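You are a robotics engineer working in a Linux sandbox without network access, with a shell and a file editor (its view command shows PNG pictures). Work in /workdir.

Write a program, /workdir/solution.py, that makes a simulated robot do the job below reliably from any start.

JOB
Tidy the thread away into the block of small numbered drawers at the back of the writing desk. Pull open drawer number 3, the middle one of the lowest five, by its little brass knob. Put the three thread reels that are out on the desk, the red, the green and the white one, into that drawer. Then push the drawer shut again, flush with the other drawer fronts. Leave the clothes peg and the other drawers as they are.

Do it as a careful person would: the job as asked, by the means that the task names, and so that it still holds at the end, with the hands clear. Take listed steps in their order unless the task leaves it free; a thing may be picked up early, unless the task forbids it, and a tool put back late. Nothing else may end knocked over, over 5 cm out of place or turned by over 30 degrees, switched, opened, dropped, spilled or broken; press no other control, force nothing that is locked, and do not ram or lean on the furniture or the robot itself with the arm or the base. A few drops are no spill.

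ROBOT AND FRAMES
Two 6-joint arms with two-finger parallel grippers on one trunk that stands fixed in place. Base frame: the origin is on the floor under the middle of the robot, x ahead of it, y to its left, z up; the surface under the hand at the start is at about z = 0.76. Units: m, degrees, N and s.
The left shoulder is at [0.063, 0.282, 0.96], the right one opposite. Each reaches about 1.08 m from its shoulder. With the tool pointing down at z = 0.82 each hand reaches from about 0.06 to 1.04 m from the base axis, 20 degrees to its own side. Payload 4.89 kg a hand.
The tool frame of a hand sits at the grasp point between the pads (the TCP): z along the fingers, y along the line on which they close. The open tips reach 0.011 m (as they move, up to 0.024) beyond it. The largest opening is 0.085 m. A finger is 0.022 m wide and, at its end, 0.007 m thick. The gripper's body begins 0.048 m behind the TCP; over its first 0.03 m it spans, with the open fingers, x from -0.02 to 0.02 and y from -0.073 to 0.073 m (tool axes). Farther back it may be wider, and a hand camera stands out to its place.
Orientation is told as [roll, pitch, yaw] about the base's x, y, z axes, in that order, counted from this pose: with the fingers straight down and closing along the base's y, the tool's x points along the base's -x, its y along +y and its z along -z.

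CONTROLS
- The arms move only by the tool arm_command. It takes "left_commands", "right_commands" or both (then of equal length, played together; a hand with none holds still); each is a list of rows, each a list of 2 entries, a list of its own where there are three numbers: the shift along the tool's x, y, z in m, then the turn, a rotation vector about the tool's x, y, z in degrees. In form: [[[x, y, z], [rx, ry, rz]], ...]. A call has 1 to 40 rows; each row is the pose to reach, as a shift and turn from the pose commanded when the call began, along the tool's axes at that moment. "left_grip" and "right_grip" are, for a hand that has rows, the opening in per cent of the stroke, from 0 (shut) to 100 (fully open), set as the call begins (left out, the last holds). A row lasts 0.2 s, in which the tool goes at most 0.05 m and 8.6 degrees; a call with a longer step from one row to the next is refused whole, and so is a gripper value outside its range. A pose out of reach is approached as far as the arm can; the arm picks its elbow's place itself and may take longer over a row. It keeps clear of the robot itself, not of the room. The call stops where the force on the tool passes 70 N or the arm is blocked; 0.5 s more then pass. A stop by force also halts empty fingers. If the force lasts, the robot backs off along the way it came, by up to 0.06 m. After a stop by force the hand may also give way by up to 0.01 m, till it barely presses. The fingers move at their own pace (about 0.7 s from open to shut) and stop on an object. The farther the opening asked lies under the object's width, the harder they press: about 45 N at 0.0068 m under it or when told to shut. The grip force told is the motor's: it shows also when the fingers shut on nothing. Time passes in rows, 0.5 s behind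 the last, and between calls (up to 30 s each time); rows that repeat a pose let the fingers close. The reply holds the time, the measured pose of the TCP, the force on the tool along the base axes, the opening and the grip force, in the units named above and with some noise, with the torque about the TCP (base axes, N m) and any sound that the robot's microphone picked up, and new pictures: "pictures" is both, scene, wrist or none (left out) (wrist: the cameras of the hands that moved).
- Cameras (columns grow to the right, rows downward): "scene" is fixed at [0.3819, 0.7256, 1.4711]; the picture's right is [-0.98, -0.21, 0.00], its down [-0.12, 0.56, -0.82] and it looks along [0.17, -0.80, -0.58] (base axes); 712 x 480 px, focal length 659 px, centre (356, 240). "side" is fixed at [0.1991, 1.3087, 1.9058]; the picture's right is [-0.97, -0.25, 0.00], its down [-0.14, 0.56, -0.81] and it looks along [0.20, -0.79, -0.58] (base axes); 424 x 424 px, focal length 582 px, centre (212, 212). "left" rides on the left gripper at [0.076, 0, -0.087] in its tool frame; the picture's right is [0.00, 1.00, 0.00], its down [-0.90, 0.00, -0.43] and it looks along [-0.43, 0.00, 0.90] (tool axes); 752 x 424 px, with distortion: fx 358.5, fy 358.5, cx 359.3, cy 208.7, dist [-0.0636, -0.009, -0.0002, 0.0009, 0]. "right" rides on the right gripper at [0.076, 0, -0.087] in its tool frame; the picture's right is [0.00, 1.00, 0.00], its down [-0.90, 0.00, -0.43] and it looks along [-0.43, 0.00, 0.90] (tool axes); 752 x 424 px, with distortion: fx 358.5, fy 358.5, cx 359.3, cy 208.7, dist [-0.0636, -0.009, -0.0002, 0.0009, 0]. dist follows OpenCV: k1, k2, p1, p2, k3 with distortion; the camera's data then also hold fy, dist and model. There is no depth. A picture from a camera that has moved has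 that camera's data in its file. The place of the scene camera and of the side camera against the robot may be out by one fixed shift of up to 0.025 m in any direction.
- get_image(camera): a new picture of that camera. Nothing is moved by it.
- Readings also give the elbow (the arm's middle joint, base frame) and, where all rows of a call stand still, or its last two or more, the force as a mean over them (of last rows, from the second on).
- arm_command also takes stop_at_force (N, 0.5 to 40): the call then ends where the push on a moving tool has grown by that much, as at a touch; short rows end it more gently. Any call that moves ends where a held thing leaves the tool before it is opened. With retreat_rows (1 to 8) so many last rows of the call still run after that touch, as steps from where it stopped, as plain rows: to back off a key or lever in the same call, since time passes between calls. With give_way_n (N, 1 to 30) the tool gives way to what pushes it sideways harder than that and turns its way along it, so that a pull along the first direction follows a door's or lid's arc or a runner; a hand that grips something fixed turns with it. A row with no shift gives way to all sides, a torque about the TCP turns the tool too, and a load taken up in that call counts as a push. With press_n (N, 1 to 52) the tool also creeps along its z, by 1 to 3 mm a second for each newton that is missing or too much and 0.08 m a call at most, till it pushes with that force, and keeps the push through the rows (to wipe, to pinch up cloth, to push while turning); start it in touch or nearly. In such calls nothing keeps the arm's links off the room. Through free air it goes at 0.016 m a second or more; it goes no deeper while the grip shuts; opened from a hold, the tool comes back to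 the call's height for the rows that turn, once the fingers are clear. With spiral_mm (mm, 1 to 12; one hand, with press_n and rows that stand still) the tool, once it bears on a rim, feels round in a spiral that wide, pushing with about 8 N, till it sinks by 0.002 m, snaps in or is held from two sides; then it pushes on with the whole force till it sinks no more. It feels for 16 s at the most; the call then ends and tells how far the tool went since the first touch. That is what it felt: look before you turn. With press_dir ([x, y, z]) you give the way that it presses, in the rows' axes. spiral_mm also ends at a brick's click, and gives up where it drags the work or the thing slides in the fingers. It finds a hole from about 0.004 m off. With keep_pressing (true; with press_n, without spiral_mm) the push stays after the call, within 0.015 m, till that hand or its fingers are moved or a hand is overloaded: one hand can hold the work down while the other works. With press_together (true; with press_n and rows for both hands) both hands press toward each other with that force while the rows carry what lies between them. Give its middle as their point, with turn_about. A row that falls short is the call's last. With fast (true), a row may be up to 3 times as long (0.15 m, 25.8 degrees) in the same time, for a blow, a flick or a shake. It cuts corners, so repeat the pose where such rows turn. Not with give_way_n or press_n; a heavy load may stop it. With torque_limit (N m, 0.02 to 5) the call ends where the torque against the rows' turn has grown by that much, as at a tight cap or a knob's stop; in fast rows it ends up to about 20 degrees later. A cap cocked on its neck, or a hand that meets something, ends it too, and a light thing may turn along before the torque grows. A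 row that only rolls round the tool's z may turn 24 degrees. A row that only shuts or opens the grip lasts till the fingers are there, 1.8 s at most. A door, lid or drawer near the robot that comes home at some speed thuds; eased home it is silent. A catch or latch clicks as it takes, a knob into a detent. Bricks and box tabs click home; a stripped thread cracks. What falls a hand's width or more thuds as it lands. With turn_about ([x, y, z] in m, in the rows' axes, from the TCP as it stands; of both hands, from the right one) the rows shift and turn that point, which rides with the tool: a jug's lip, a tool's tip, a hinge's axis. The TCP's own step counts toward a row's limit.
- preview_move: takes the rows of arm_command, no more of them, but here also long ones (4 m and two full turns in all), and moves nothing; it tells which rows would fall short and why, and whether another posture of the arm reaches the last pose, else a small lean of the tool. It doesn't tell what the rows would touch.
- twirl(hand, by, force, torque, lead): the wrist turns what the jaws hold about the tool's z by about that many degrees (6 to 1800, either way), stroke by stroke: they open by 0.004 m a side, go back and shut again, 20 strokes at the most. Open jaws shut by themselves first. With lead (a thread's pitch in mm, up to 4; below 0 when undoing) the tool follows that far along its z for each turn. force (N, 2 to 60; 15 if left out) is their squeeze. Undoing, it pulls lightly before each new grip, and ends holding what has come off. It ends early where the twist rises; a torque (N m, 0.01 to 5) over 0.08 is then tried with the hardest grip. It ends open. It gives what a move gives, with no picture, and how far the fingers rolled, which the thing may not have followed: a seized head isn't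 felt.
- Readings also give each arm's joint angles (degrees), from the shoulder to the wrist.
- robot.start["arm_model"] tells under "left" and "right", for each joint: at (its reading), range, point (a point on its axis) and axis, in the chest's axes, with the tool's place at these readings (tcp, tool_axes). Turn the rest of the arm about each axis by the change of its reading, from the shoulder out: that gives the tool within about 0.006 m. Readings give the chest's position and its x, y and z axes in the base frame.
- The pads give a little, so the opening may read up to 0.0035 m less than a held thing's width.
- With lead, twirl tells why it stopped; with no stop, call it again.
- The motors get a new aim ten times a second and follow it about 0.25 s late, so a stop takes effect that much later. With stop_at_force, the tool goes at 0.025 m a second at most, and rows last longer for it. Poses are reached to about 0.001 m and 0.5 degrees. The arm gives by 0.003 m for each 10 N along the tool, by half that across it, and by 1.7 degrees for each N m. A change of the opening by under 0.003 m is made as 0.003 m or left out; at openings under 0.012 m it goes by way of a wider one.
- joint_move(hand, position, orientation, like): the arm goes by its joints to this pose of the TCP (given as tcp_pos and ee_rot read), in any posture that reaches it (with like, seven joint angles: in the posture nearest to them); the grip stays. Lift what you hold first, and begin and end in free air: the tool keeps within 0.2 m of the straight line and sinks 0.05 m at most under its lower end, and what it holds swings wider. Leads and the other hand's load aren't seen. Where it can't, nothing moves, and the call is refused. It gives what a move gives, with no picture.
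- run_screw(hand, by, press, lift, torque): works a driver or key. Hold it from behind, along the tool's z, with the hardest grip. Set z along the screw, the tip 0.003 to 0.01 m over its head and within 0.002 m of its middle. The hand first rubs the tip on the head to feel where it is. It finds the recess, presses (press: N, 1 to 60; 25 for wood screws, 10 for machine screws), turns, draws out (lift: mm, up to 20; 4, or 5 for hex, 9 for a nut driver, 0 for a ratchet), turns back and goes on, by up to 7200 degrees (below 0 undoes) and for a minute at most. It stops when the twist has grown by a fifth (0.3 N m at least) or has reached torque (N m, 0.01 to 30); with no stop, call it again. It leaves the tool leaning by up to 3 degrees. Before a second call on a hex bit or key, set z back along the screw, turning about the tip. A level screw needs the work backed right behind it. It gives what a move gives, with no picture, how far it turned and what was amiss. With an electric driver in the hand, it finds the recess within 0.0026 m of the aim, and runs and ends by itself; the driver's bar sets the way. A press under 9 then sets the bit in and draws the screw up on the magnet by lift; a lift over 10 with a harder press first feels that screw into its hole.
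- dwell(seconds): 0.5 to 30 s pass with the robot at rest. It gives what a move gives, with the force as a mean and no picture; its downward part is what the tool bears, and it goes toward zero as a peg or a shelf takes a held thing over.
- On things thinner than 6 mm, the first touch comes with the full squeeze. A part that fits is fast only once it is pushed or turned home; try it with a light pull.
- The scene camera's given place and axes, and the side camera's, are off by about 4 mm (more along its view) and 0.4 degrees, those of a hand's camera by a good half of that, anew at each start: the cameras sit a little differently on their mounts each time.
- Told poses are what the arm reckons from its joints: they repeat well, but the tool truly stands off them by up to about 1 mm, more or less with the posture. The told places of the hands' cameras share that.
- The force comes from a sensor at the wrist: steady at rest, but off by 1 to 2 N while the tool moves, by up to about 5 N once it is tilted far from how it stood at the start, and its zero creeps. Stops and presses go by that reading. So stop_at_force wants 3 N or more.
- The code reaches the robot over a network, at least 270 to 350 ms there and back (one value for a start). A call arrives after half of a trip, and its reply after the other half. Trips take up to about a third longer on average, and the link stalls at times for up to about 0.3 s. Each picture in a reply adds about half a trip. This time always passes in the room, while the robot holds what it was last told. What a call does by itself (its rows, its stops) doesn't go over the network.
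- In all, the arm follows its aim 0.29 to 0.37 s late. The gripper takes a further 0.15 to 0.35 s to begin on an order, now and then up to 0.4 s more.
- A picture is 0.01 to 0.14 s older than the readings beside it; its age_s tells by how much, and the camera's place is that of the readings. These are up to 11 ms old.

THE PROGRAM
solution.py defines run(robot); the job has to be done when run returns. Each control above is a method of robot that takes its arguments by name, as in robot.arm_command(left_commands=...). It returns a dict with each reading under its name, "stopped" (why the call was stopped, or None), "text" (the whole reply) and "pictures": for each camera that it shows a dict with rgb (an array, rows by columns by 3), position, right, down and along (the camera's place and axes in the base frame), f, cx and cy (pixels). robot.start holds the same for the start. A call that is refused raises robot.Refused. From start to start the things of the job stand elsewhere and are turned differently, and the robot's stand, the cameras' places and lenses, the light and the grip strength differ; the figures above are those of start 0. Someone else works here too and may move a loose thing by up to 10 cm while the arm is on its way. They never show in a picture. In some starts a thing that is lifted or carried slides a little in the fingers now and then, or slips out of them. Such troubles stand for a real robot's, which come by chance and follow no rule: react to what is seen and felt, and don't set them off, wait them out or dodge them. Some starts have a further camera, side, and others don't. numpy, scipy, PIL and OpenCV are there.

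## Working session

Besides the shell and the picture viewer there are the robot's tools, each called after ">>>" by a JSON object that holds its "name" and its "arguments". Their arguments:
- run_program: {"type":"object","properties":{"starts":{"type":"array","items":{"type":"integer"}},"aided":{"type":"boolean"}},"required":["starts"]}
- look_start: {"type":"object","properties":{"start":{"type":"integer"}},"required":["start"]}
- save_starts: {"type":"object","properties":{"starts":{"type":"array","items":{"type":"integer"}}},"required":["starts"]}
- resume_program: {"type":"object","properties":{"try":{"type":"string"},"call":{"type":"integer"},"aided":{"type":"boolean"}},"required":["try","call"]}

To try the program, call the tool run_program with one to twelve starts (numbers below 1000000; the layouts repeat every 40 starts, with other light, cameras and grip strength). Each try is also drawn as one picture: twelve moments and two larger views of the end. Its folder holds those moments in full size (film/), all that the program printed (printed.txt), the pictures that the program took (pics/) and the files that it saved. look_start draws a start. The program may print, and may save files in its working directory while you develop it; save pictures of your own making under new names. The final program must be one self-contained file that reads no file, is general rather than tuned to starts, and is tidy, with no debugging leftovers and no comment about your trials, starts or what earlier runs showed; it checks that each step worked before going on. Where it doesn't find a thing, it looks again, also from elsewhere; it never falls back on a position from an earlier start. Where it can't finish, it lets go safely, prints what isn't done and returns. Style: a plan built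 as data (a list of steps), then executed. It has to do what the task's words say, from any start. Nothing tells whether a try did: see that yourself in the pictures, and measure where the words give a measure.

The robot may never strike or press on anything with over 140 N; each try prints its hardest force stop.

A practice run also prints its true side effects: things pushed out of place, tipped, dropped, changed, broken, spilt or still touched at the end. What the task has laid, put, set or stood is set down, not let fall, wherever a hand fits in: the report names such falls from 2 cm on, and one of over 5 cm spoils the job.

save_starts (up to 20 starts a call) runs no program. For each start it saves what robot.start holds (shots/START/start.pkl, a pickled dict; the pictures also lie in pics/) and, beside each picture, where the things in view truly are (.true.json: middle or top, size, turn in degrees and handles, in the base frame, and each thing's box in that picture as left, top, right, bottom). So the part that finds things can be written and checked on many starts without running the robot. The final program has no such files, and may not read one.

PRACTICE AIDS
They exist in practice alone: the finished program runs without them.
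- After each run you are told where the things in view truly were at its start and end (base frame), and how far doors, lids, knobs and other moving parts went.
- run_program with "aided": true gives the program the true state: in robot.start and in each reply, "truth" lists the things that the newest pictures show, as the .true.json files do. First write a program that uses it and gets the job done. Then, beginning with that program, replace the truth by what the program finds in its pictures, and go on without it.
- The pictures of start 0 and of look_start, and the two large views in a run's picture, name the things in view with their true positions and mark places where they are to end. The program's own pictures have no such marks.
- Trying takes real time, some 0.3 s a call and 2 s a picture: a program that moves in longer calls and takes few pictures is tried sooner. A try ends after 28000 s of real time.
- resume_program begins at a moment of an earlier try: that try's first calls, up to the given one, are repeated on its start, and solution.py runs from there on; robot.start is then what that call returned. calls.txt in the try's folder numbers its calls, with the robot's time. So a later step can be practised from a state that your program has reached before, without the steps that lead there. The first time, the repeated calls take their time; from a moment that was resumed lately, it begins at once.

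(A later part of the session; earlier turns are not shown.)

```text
truly, at the start (base frame, m): sewing drawer number three middle [0.798, 0.02, 0.815], slid to 0.0 (shut 0.0, open 0.133); thread reel middle [0.454, -0.166, 0.781], turned -45.0 degrees; thread reel middle [0.672, -0.179, 0.781], turned -168.0 degrees; thread reel middle [0.53, -0.284, 0.781], turned 58.0 degrees; sewing drawer number fifteen middle [0.798, -0.338, 1.045], slid to 0.0 (shut 0.0, open 0.133); desk fan vanes middle [0.703, -0.6, 1.025], turned to 0.0 degrees (shut 0.0, open 180.0); thread reel middle [0.84, -0.364, 1.034], turned -93.0 degrees; sewing drawer number ten middle [0.798, -0.338, 0.93], slid to 0.0 (shut 0.0, open 0.133); sewing drawer number fourteen middle [0.798, -0.159, 1.045], slid to 0.0 (shut 0.0, open 0.133); thread reel middle [0.841, -0.186, 1.034], turned -91.0 degrees; desk fan middle [0.745, -0.6, 0.959], turned -90.0 degrees; sewing drawer number thirteen middle [0.798, 0.02, 1.045], slid to 0.0 (shut 0.0, open 0.133); clothes peg middle [0.5, -0.414, 0.765], turned -90.0 degrees; sewing drawer number twelve middle [0.798, 0.199, 1.045], slid to 0.0 (shut 0.0, open 0.133); sewing drawer number nine middle [0.798, -0.159, 0.93], slid to 0.0 (shut 0.0, open 0.133); sewing drawer number five middle [0.798, -0.338, 0.815], slid to 0.0 (shut 0.0, open 0.133)
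truly, at the end (base frame, m): sewing drawer number three middle [0.798, 0.02, 0.815], slid to 0.0 (shut 0.0, open 0.133); thread reel middle [0.783, -0.026, 0.804], turned 14.0 degrees; thread reel middle [0.811, 0.019, 0.804], turned -167.0 degrees; thread reel middle [0.785, 0.065, 0.804], turned 61.0 degrees; desk fan vanes middle [0.703, -0.6, 1.025], turned to 0.0 degrees (shut 0.0, open 180.0); sewing drawer number eleven middle [0.798, 0.378, 1.045], slid to 0.0 (shut 0.0, open 0.133); sewing drawer number twelve middle [0.798, 0.199, 1.045], slid to 0.0 (shut 0.0, open 0.133); sewing drawer number six middle [0.798, 0.378, 0.93], slid to 0.0 (shut 0.0, open 0.133); thread reel middle [0.841, 0.352, 1.034], turned -90.0 degrees; sewing drawer number seven middle [0.798, 0.199, 0.93], slid to 0.0 (shut 0.0, open 0.133); desk fan middle [0.745, -0.6, 0.959], turned -90.0 degrees; thread reel middle [0.843, 0.173, 1.034], turned -92.0 degrees
truly, parts that move: sewing drawer number three slides from 0 (shut) to 133 (open) mm: 0 at the start, 0 to 132.6 on the way, 0 at the end; sewing drawer number fifteen slides from 0 (shut) to 133 (open) mm: 0 at the start, 0 to 0 on the way, 0 at the end; desk fan vanes turns from 0 (shut) to 180 (open) degrees: 0 at the start, 0 to 0 on the way, 0 at the end; sewing drawer number ten slides from 0 (shut) to 133 (open) mm: 0 at the start, 0 to 0 on the way, 0 at the end; sewing drawer number fourteen slides from 0 (shut) to 133 (open) mm: 0 at the start, 0 to 0 on the way, 0 at the end; sewing drawer number thirteen slides from 0 (shut) to 133 (open) mm: 0 at the start, 0 to 0 on the way, 0 at the end; sewing drawer number twelve slides from 0 (shut) to 133 (open) mm: 0 at the start, 0 to 0 on the way, 0 at the end; sewing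 drawer number nine slides from 0 (shut) to 133 (open) mm: 0 at the start, 0 to 0 on the way, 0 at the end
Done: draw the hands back.
Done: find the block of drawers.
Done: measure where drawer 3 is.
Done: clear the way and pull drawer 3 open.
Trouble: the reel slipped out of the fingers.
Done: put the three reels into the drawer.
Done: push the drawer shut.
Done: take the hands clear.

start 8289: the program ran to its end; ended at 254 s after 99 calls; force stops 0; side effects: none; picture: runs/015_start8289/film.png
truly, at the start (base frame, m): sewing drawer number three middle [0.898, 0.07, 0.815], slid to 0.0 (shut 0.0, open 0.133); thread reel middle [0.534, -0.07, 0.781], turned -105.0 degrees; thread reel middle [0.55, -0.127, 0.781], turned -20.0 degrees; thread reel middle [0.63, -0.397, 0.781], turned -38.0 degrees; sewing drawer number twelve middle [0.898, 0.249, 1.045], slid to 0.0 (shut 0.0, open 0.133); sewing drawer number seven middle [0.898, 0.249, 0.93], slid to 0.0 (shut 0.0, open 0.133); thread reel middle [0.941, 0.275, 1.034], turned -87.0 degrees; sewing drawer number eleven middle [0.898, 0.428, 1.045], slid to 0.0 (shut 0.0, open 0.133); sewing drawer number thirteen middle [0.898, 0.07, 1.045], slid to 0.0 (shut 0.0, open 0.133); sewing drawer number six middle [0.898, 0.428, 0.93], slid to 0.0 (shut 0.0, open 0.133); sewing drawer number eight middle [0.898, 0.07, 0.93], slid to 0.0 (shut 0.0, open 0.133); sewing drawer number two middle [0.898, 0.249, 0.815], slid to 0.0 (shut 0.0, open 0.133); sewing drawer number fifteen middle [0.898, -0.288, 1.045], slid to 0.0 (shut 0.0, open 0.133); clothes peg middle [0.562, -0.3, 0.765], turned -90.0 degrees; sewing drawer number fourteen middle [0.898, -0.109, 1.045], slid to 0.0 (shut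 0.0, open 0.133); sewing drawer number one middle [0.898, 0.428, 0.815], slid to 0.0 (shut 0.0, open 0.133)
truly, at the end (base frame, m): sewing drawer number three middle [0.898, 0.07, 0.815], slid to 0.0 (shut 0.0, open 0.133); thread reel middle [0.884, 0.117, 0.804], turned -85.0 degrees; thread reel middle [0.885, 0.023, 0.804], turned -16.0 degrees; thread reel middle [0.908, 0.073, 0.804], turned -16.0 degrees; desk fan vanes middle [0.803, -0.55, 1.025], turned to 0.0 degrees (shut 0.0, open 180.0); sewing drawer number eleven middle [0.898, 0.428, 1.045], slid to 0.0 (shut 0.0, open 0.133); desk fan speed dial middle [0.775, -0.55, 0.807], turned to 0.0 degrees (shut 0.0, open 120.0); desk fan middle [0.845, -0.55, 0.959], turned -90.0 degrees; sewing drawer number twelve middle [0.898, 0.249, 1.045], slid to 0.0 (shut 0.0, open 0.133); sewing drawer number six middle [0.898, 0.428, 0.93], slid to 0.0 (shut 0.0, open 0.133); thread reel middle [0.941, 0.456, 1.034], turned -85.0 degrees; sewing drawer number seven middle [0.898, 0.249, 0.93], slid to 0.0 (shut 0.0, open 0.133); thread reel middle [0.941, 0.275, 1.034], turned -87.0 degrees; clothes peg middle [0.562, -0.3, 0.765], turned -90.0 degrees
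truly, parts that move: sewing drawer number three slides from 0 (shut) to 133 (open) mm: 0 at the start, 0 to 132.6 on the way, 0 at the end; sewing drawer number twelve slides from 0 (shut) to 133 (open) mm: 0 at the start, 0 to 0 on the way, 0 at the end; sewing drawer number seven slides from 0 (shut) to 133 (open) mm: 0 at the start, 0 to 0 on the way, 0 at the end; sewing drawer number eleven slides from 0 (shut) to 133 (open) mm: 0 at the start, 0 to 0 on the way, 0 at the end; sewing drawer number thirteen slides from 0 (shut) to 133 (open) mm: 0 at the start, 0 to 0 on the way, 0 at the end; sewing drawer number six slides from 0 (shut) to 133 (open) mm: 0 at the start, 0 to 0 on the way, 0 at the end; sewing drawer number eight slides from 0 (shut) to 133 (open) mm: 0 at the start, 0 to 0 on the way, 0 at the end; sewing drawer number two slides from 0 (shut) to 133 (open) mm: 0 at the start, 0 to 0 on the way, 0 at the end
Done: draw the hands back.
Done: find the block of drawers.
Done: measure where drawer 3 is.
Done: clear the way and pull drawer 3 open.
Done: put the three reels into the drawer.
Done: push the drawer shut.
Done: take the hands clear.

start 9330: the program ran to its end; ended at 254 s after 99 calls; force stops 0; side effects: none; picture: runs/015_start9330/film.png
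truly, at the start (base frame, m): sewing drawer number three middle [0.798, 0.22, 0.815], slid to 0.0 (shut 0.0, open 0.133); thread reel middle [0.622, 0.144, 0.781], turned 120.0 degrees; thread reel middle [0.598, -0.054, 0.781], turned -134.0 degrees; thread reel middle [0.573, -0.175, 0.781], turned 33.0 degrees; sewing drawer number twelve middle [0.798, 0.399, 1.045], slid to 0.0 (shut 0.0, open 0.133); sewing drawer number thirteen middle [0.798, 0.22, 1.045], slid to 0.0 (shut 0.0, open 0.133); thread reel middle [0.843, 0.373, 1.034], turned -92.0 degrees; thread reel middle [0.841, 0.425, 1.034], turned -87.0 degrees; sewing drawer number seven middle [0.798, 0.399, 0.93], slid to 0.0 (shut 0.0, open 0.133); sewing drawer number eight middle [0.798, 0.22, 0.93], slid to 0.0 (shut 0.0, open 0.133); sewing drawer number eleven middle [0.798, 0.579, 1.045], slid to 0.0 (shut 0.0, open 0.133); sewing drawer number fifteen middle [0.798, -0.138, 1.045], slid to 0.0 (shut 0.0, open 0.133); sewing drawer number fourteen middle [0.798, 0.041, 1.045], slid to 0.0 (shut 0.0, open 0.133); sewing drawer number six middle [0.798, 0.579, 0.93], slid to 0.0 (shut 0.0, open 0.133); sewing drawer number two middle [0.798, 0.399, 0.815], slid to 0.0 (shut 0.0, open 0.133); sewing drawer number nine middle [0.798, 0.041, 0.93], slid to 0.0 (shut 0.0, open 0.133)
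truly, at the end (base frame, m): sewing drawer number three middle [0.798, 0.22, 0.815], slid to 0.0 (shut 0.0, open 0.133); thread reel middle [0.809, 0.221, 0.804], turned 119.0 degrees; thread reel middle [0.784, 0.174, 0.804], turned -138.0 degrees; thread reel middle [0.785, 0.268, 0.804], turned 34.0 degrees; desk fan vanes middle [0.703, -0.4, 1.025], turned to 0.0 degrees (shut 0.0, open 180.0); sewing drawer number eleven middle [0.798, 0.579, 1.045], slid to 0.0 (shut 0.0, open 0.133); desk fan speed dial middle [0.675, -0.4, 0.807], turned to 0.0 degrees (shut 0.0, open 120.0); sewing drawer number twelve middle [0.798, 0.399, 1.045], slid to 0.0 (shut 0.0, open 0.133); desk fan middle [0.745, -0.4, 0.959], turned -90.0 degrees; sewing drawer number six middle [0.798, 0.579, 0.93], slid to 0.0 (shut 0.0, open 0.133); clothes peg middle [0.5, -0.241, 0.765], turned -90.0 degrees; sewing drawer number seven middle [0.798, 0.399, 0.93], slid to 0.0 (shut 0.0, open 0.133); thread reel middle [0.843, 0.373, 1.034], turned -92.0 degrees
truly, parts that move: sewing drawer number three slides from 0 (shut) to 133 (open) mm: 0 at the start, 0 to 132.6 on the way, 0 at the end; sewing drawer number twelve slides from 0 (shut) to 133 (open) mm: 0 at the start, 0 to 0 on the way, 0 at the end; sewing drawer number thirteen slides from 0 (shut) to 133 (open) mm: 0 at the start, 0 to 0 on the way, 0 at the end; sewing drawer number seven slides from 0 (shut) to 133 (open) mm: 0 at the start, 0 to 0 on the way, 0 at the end; sewing drawer number eight slides from 0 (shut) to 133 (open) mm: 0 at the start, 0 to 0 on the way, 0 at the end; sewing drawer number eleven slides from 0 (shut) to 133 (open) mm: 0 at the start, 0 to 0 on the way, 0 at the end; sewing drawer number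 fifteen slides from 0 (shut) to 133 (open) mm: 0 at the start, 0 to 0 on the way, 0 at the end; sewing drawer number fourteen slides from 0 (shut) to 133 (open) mm: 0 at the start, 0 to 0 on the way, 0 at the end
Done: draw the hands back.
Done: find the block of drawers.
Done: measure where drawer 3 is.
Done: clear the way and pull drawer 3 open.
Done: put the three reels into the drawer.
Done: push the drawer shut.
Done: take the hands clear.

start 10371: the program ran to its end; ended at 418 s after 161 calls; force stops 0; side effects: none; picture: runs/015_start10371/film.png
truly, at the start (base frame, m): sewing drawer number three middle [0.898, 0.02, 0.815], slid to 0.0 (shut 0.0, open 0.133); thread reel middle [0.571, 0.035, 0.781], turned -154.0 degrees; thread reel middle [0.749, -0.267, 0.781], turned 149.0 degrees; thread reel middle [0.656, -0.243, 0.781], turned -77.0 degrees; sewing drawer number fifteen middle [0.898, -0.338, 1.045], slid to 0.0 (shut 0.0, open 0.133); desk fan vanes middle [0.803, -0.6, 1.025], turned to 0.0 degrees (shut 0.0, open 180.0); sewing drawer number ten middle [0.898, -0.338, 0.93], slid to 0.0 (shut 0.0, open 0.133); clothes peg middle [0.707, -0.35, 0.765], turned -90.0 degrees; sewing drawer number fourteen middle [0.898, -0.159, 1.045], slid to 0.0 (shut 0.0, open 0.133); sewing drawer number twelve middle [0.898, 0.199, 1.045], slid to 0.0 (shut 0.0, open 0.133); desk fan middle [0.845, -0.6, 0.959], turned -90.0 degrees; sewing drawer number nine middle [0.898, -0.159, 0.93], slid to 0.0 (shut 0.0, open 0.133); desk fan speed dial middle [0.775, -0.6, 0.807], turned to 0.0 degrees (shut 0.0, open 120.0); sewing drawer number seven middle [0.898, 0.199, 0.93], slid to 0.0 (shut 0.0, open 0.133); sewing drawer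 number five middle [0.898, -0.338, 0.815], slid to 0.0 (shut 0.0, open 0.133); sewing drawer number eleven middle [0.898, 0.378, 1.045], slid to 0.0 (shut 0.0, open 0.133)
truly, at the end (base frame, m): sewing drawer number three middle [0.898, 0.02, 0.815], slid to 0.0 (shut 0.0, open 0.133); thread reel middle [0.884, 0.067, 0.804], turned -159.0 degrees; thread reel middle [0.909, 0.022, 0.804], turned 149.0 degrees; thread reel middle [0.886, -0.025, 0.804], turned 121.0 degrees; desk fan vanes middle [0.803, -0.6, 1.025], turned to 0.0 degrees (shut 0.0, open 180.0); sewing drawer number eleven middle [0.898, 0.378, 1.045], slid to 0.0 (shut 0.0, open 0.133); desk fan speed dial middle [0.775, -0.6, 0.807], turned to 0.0 degrees (shut 0.0, open 120.0); desk fan middle [0.845, -0.6, 0.959], turned -90.0 degrees; sewing drawer number twelve middle [0.898, 0.199, 1.045], slid to 0.0 (shut 0.0, open 0.133); sewing drawer number six middle [0.898, 0.378, 0.93], slid to 0.0 (shut 0.0, open 0.133); sewing drawer number seven middle [0.898, 0.199, 0.93], slid to 0.0 (shut 0.0, open 0.133)
truly, parts that move: sewing drawer number three slides from 0 (shut) to 133 (open) mm: 0 at the start, 0 to 132.6 on the way, 0 at the end; sewing drawer number fifteen slides from 0 (shut) to 133 (open) mm: 0 at the start, 0 to 0 on the way, 0 at the end; desk fan vanes turns from 0 (shut) to 180 (open) degrees: 0 at the start, 0 to 0 on the way, 0 at the end; sewing drawer number ten slides from 0 (shut) to 133 (open) mm: 0 at the start, 0 to 0 on the way, 0 at the end; sewing drawer number fourteen slides from 0 (shut) to 133 (open) mm: 0 at the start, 0 to 0 on the way, 0 at the end; sewing drawer number twelve slides from 0 (shut) to 133 (open) mm: 0 at the start, 0 to 0 on the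 way, 0 at the end; sewing drawer number nine slides from 0 (shut) to 133 (open) mm: 0 at the start, 0 to 0 on the way, 0 at the end; desk fan speed dial turns from 0 (shut) to 120 (open) degrees: 0 at the start, 0 to 0 on the way, 0 at the end
Done: draw the hands back.
Done: find the block of drawers.
Done: measure where drawer 3 is.
Done: clear the way and pull drawer 3 open.
Trouble: the reel slipped out of the fingers.
Trouble: the reel slipped out of the fingers.
Done: put the three reels into the drawer.
Done: push the drawer shut.
Done: take the hands clear.

start 11412: the program ran to its end; ended at 290 s after 117 calls; force stops 0; side effects: none; picture: runs/015_start11412/film.png
truly, at the start (base frame, m): sewing drawer number three middle [0.948, 0.17, 0.815], slid to 0.0 (shut 0.0, open 0.133); thread reel middle [0.777, 0.171, 0.781], turned 55.0 degrees; thread reel middle [0.706, 0.073, 0.781], turned 9.0 degrees; thread reel middle [0.56, -0.082, 0.781], turned -165.0 degrees; clothes peg middle [0.607, -0.2, 0.765], turned -90.0 degrees; sewing drawer number fifteen middle [0.948, -0.188, 1.045], slid to 0.0 (shut 0.0, open 0.133); sewing drawer number fourteen middle [0.948, -0.009, 1.045], slid to 0.0 (shut 0.0, open 0.133); sewing drawer number ten middle [0.948, -0.188, 0.93], slid to 0.0 (shut 0.0, open 0.133); desk fan vanes middle [0.853, -0.45, 1.025], turned to 0.0 degrees (shut 0.0, open 180.0)
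truly, at the end (base frame, m): sewing drawer number three middle [0.948, 0.17, 0.815], slid to 0.0 (shut 0.0, open 0.133); thread reel middle [0.957, 0.17, 0.804], turned 35.0 degrees; thread reel middle [0.934, 0.123, 0.804], turned 11.0 degrees; thread reel middle [0.935, 0.218, 0.804], turned -165.0 degrees; desk fan vanes middle [0.853, -0.45, 1.025], turned to 0.0 degrees (shut 0.0, open 180.0); sewing drawer number eleven middle [0.948, 0.528, 1.045], slid to 0.0 (shut 0.0, open 0.133); sewing drawer number twelve middle [0.948, 0.349, 1.045], slid to 0.0 (shut 0.0, open 0.133); sewing drawer number six middle [0.948, 0.528, 0.93], slid to 0.0 (shut 0.0, open 0.133); sewing drawer number seven middle [0.948, 0.349, 0.93], slid to 0.0 (shut 0.0, open 0.133); thread reel middle [0.991, 0.375, 1.034], turned -87.0 degrees; desk fan middle [0.895, -0.45, 0.959], turned -90.0 degrees; thread reel middle [0.993, 0.322, 1.034], turned -92.0 degrees
truly, parts that move: sewing drawer number three slides from 0 (shut) to 133 (open) mm: 0 at the start, 0 to 132.6 on the way, 0 at the end; sewing drawer number fifteen slides from 0 (shut) to 133 (open) mm: 0 at the start, 0 to 0 on the way, 0 at the end; sewing drawer number fourteen slides from 0 (shut) to 133 (open) mm: 0 at the start, 0 to 0 on the way, 0 at the end; sewing drawer number ten slides from 0 (shut) to 133 (open) mm: 0 at the start, 0 to 0 on the way, 0 at the end; desk fan vanes turns from 0 (shut) to 180 (open) degrees: 0 at the start, 0 to 0 on the way, 0 at the end; desk fan speed dial turns from 0 (shut) to 120 (open) degrees: 0 at the start, 0 to 0 on the way, 0 at the end; sewing drawer number thirteen slides from 0 (shut) to 133 (open) mm: 0 at the start, 0 to 0 on the way, 0 at the end; sewing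 drawer number nine slides from 0 (shut) to 133 (open) mm: 0 at the start, 0 to 0 on the way, 0 at the end
Done: draw the hands back.
Done: find the block of drawers.
Done: measure where drawer 3 is.
Trouble: the reel is no longer where it was.
Done: clear the way and pull drawer 3 open.
Done: put the three reels into the drawer.
Done: push the drawer shut.
Done: take the hands clear.

start 12453: the program ran to its end; ended at 249 s after 99 calls; force stops 0; side effects: none; picture: runs/015_start12453/film.png
truly, at the start (base frame, m): sewing drawer number three middle [0.848, 0.02, 0.815], slid to 0.0 (shut 0.0, open 0.133); thread reel middle [0.725, -0.14, 0.781], turned -178.0 degrees; thread reel middle [0.643, -0.354, 0.781], turned -73.0 degrees; thread reel middle [0.462, -0.245, 0.781], turned 75.0 degrees; sewing drawer number fifteen middle [0.848, -0.338, 1.045], slid to 0.0 (shut 0.0, open 0.133); desk fan vanes middle [0.753, -0.6, 1.025], turned to 0.0 degrees (shut 0.0, open 180.0); sewing drawer number ten middle [0.848, -0.338, 0.93], slid to 0.0 (shut 0.0, open 0.133); thread reel middle [0.893, -0.31, 1.034], turned -92.0 degrees; sewing drawer number twelve middle [0.848, 0.199, 1.045], slid to 0.0 (shut 0.0, open 0.133); clothes peg middle [0.55, -0.438, 0.765], turned -90.0 degrees; sewing drawer number thirteen middle [0.848, 0.02, 1.045], slid to 0.0 (shut 0.0, open 0.133); sewing drawer number fourteen middle [0.848, -0.159, 1.045], slid to 0.0 (shut 0.0, open 0.133); desk fan middle [0.795, -0.6, 0.959], turned -90.0 degrees; sewing drawer number seven middle [0.848, 0.199, 0.93], slid to 0.0 (shut 0.0, open 0.133); desk fan speed dial middle [0.725, -0.6, 0.807], turned to 0.0 degrees (shut 0.0, open 120.0); sewing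 drawer number five middle [0.848, -0.338, 0.815], slid to 0.0 (shut 0.0, open 0.133)
truly, at the end (base frame, m): sewing drawer number three middle [0.848, 0.02, 0.815], slid to 0.0 (shut 0.0, open 0.133); thread reel middle [0.857, 0.02, 0.804], turned -178.0 degrees; thread reel middle [0.833, -0.027, 0.804], turned -45.0 degrees; thread reel middle [0.833, 0.067, 0.804], turned 74.0 degrees; desk fan vanes middle [0.753, -0.6, 1.025], turned to 0.0 degrees (shut 0.0, open 180.0); sewing drawer number eleven middle [0.848, 0.378, 1.045], slid to 0.0 (shut 0.0, open 0.133); desk fan speed dial middle [0.725, -0.6, 0.807], turned to 0.0 degrees (shut 0.0, open 120.0); sewing drawer number twelve middle [0.848, 0.199, 1.045], slid to 0.0 (shut 0.0, open 0.133); desk fan middle [0.795, -0.6, 0.959], turned -90.0 degrees; sewing drawer number six middle [0.848, 0.378, 0.93], slid to 0.0 (shut 0.0, open 0.133); clothes peg middle [0.55, -0.438, 0.765], turned -90.0 degrees; sewing drawer number seven middle [0.848, 0.199, 0.93], slid to 0.0 (shut 0.0, open 0.133)
truly, parts that move: sewing drawer number three slides from 0 (shut) to 133 (open) mm: 0 at the start, 0 to 132.6 on the way, 0 at the end; sewing drawer number fifteen slides from 0 (shut) to 133 (open) mm: 0 at the start, 0 to 0 on the way, 0 at the end; desk fan vanes turns from 0 (shut) to 180 (open) degrees: 0 at the start, 0 to 0 on the way, 0 at the end; sewing drawer number ten slides from 0 (shut) to 133 (open) mm: 0 at the start, 0 to 0 on the way, 0 at the end; sewing drawer number twelve slides from 0 (shut) to 133 (open) mm: 0 at the start, 0 to 0 on the way, 0 at the end; sewing drawer number thirteen slides from 0 (shut) to 133 (open) mm: 0 at the start, 0 to 0 on the way, 0 at the end; sewing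 drawer number fourteen slides from 0 (shut) to 133 (open) mm: 0 at the start, 0 to 0 on the way, 0 at the end; sewing drawer number seven slides from 0 (shut) to 133 (open) mm: 0 at the start, 0 to 0 on the way, 0 at the end
Done: draw the hands back.
Done: find the block of drawers.
Done: measure where drawer 3 is.
Done: clear the way and pull drawer 3 open.
Done: put the three reels into the drawer.
Done: push the drawer shut.
Done: take the hands clear.
```

```bash
cd /workdir && cmp solution.py dev/final_v1.py && echo same && grep -n -i -E "spy|hook|truth|pickle|imwrite|trial run|start [0-9]|debug|TODO" solution.py; grep -c slipped runs/01[45]*/printed.txt | grep -v ':0'; python3 - <<'E'
import cv2,numpy as np
ims=[]
for s in (1001,6207,7248,10371):
    im=cv2.imread(f'runs/015_start{s}/film.png')[:600].copy(); cv2.putText(im,str(s),(90,22),0,.8,(255,255,0),2); ims.append(im)
cv2.imwrite('dev/a.png',np.vstack(ims[:2])); cv2.imwrite('dev/b.png',np.vstack(ims[2:]))
E
```

```text
same
runs/014_start76/printed.txt:1
runs/015_start1001/printed.txt:1
runs/015_start10371/printed.txt:2
runs/015_start6207/printed.txt:2
runs/015_start7248/printed.txt:1
```

View /workdir/dev/a.png

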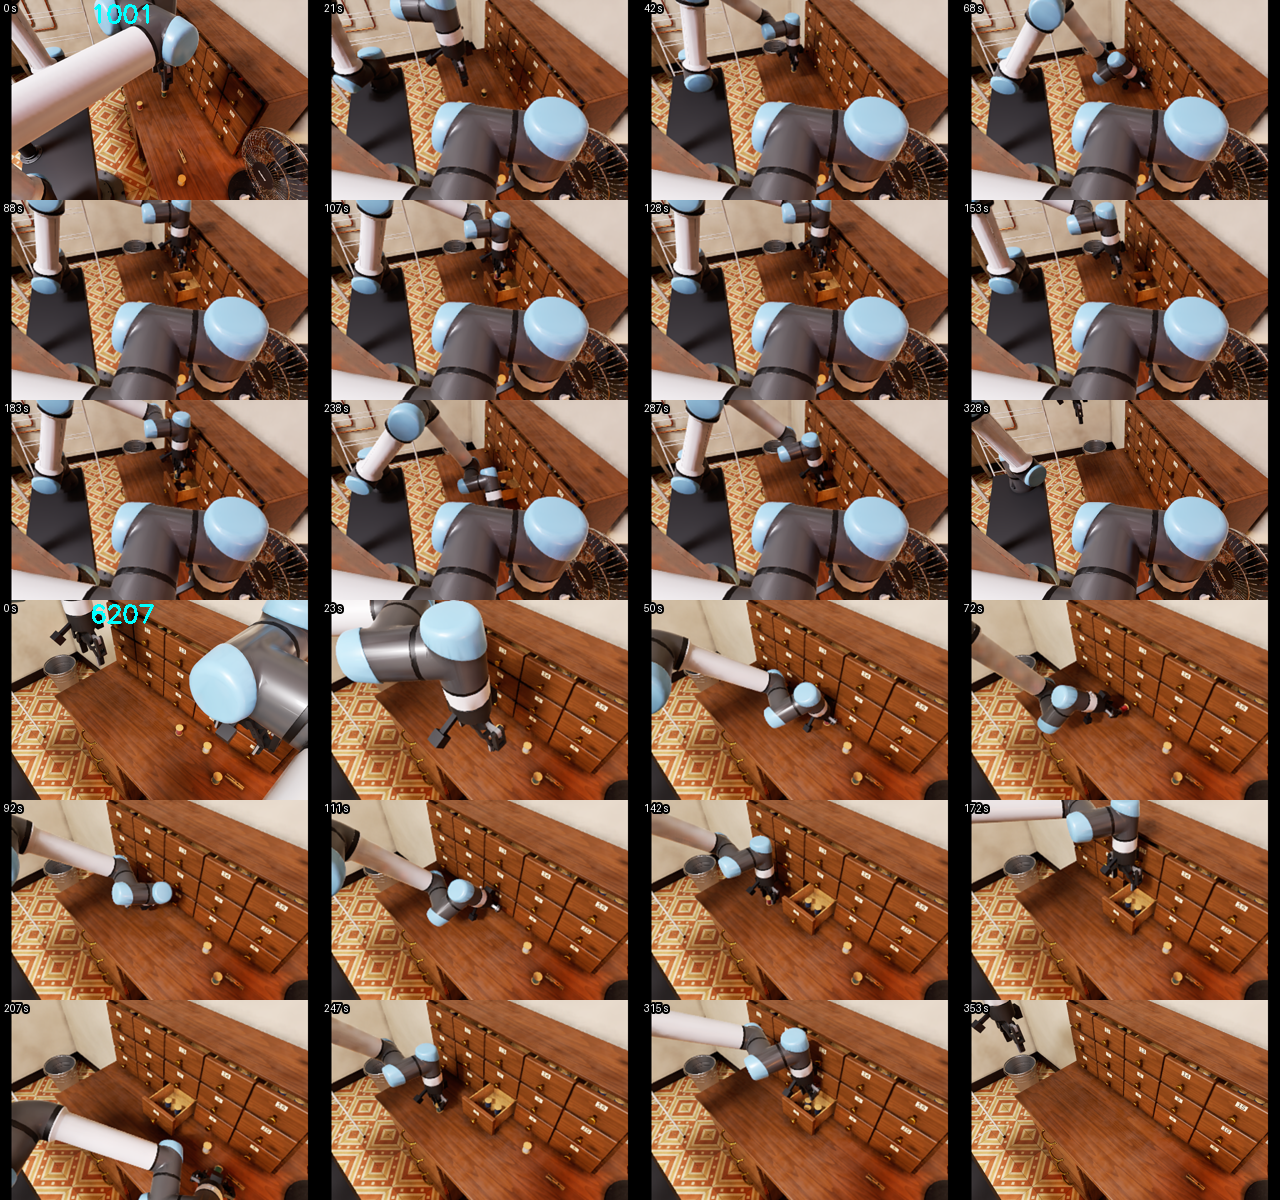

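View /workdir/dev/b.png

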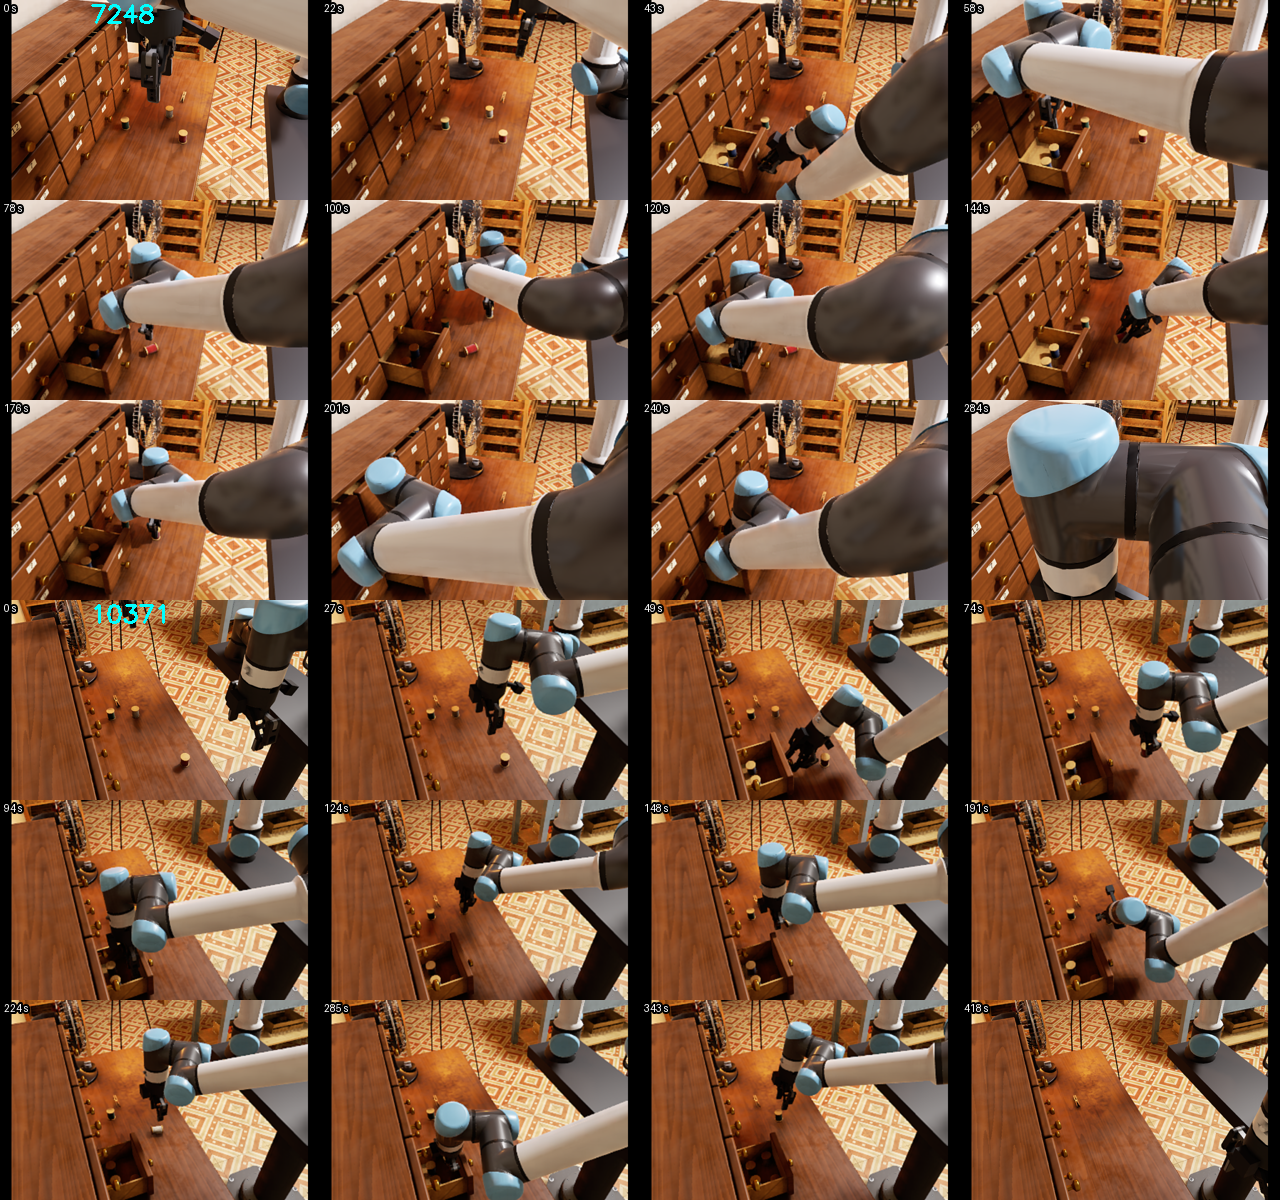

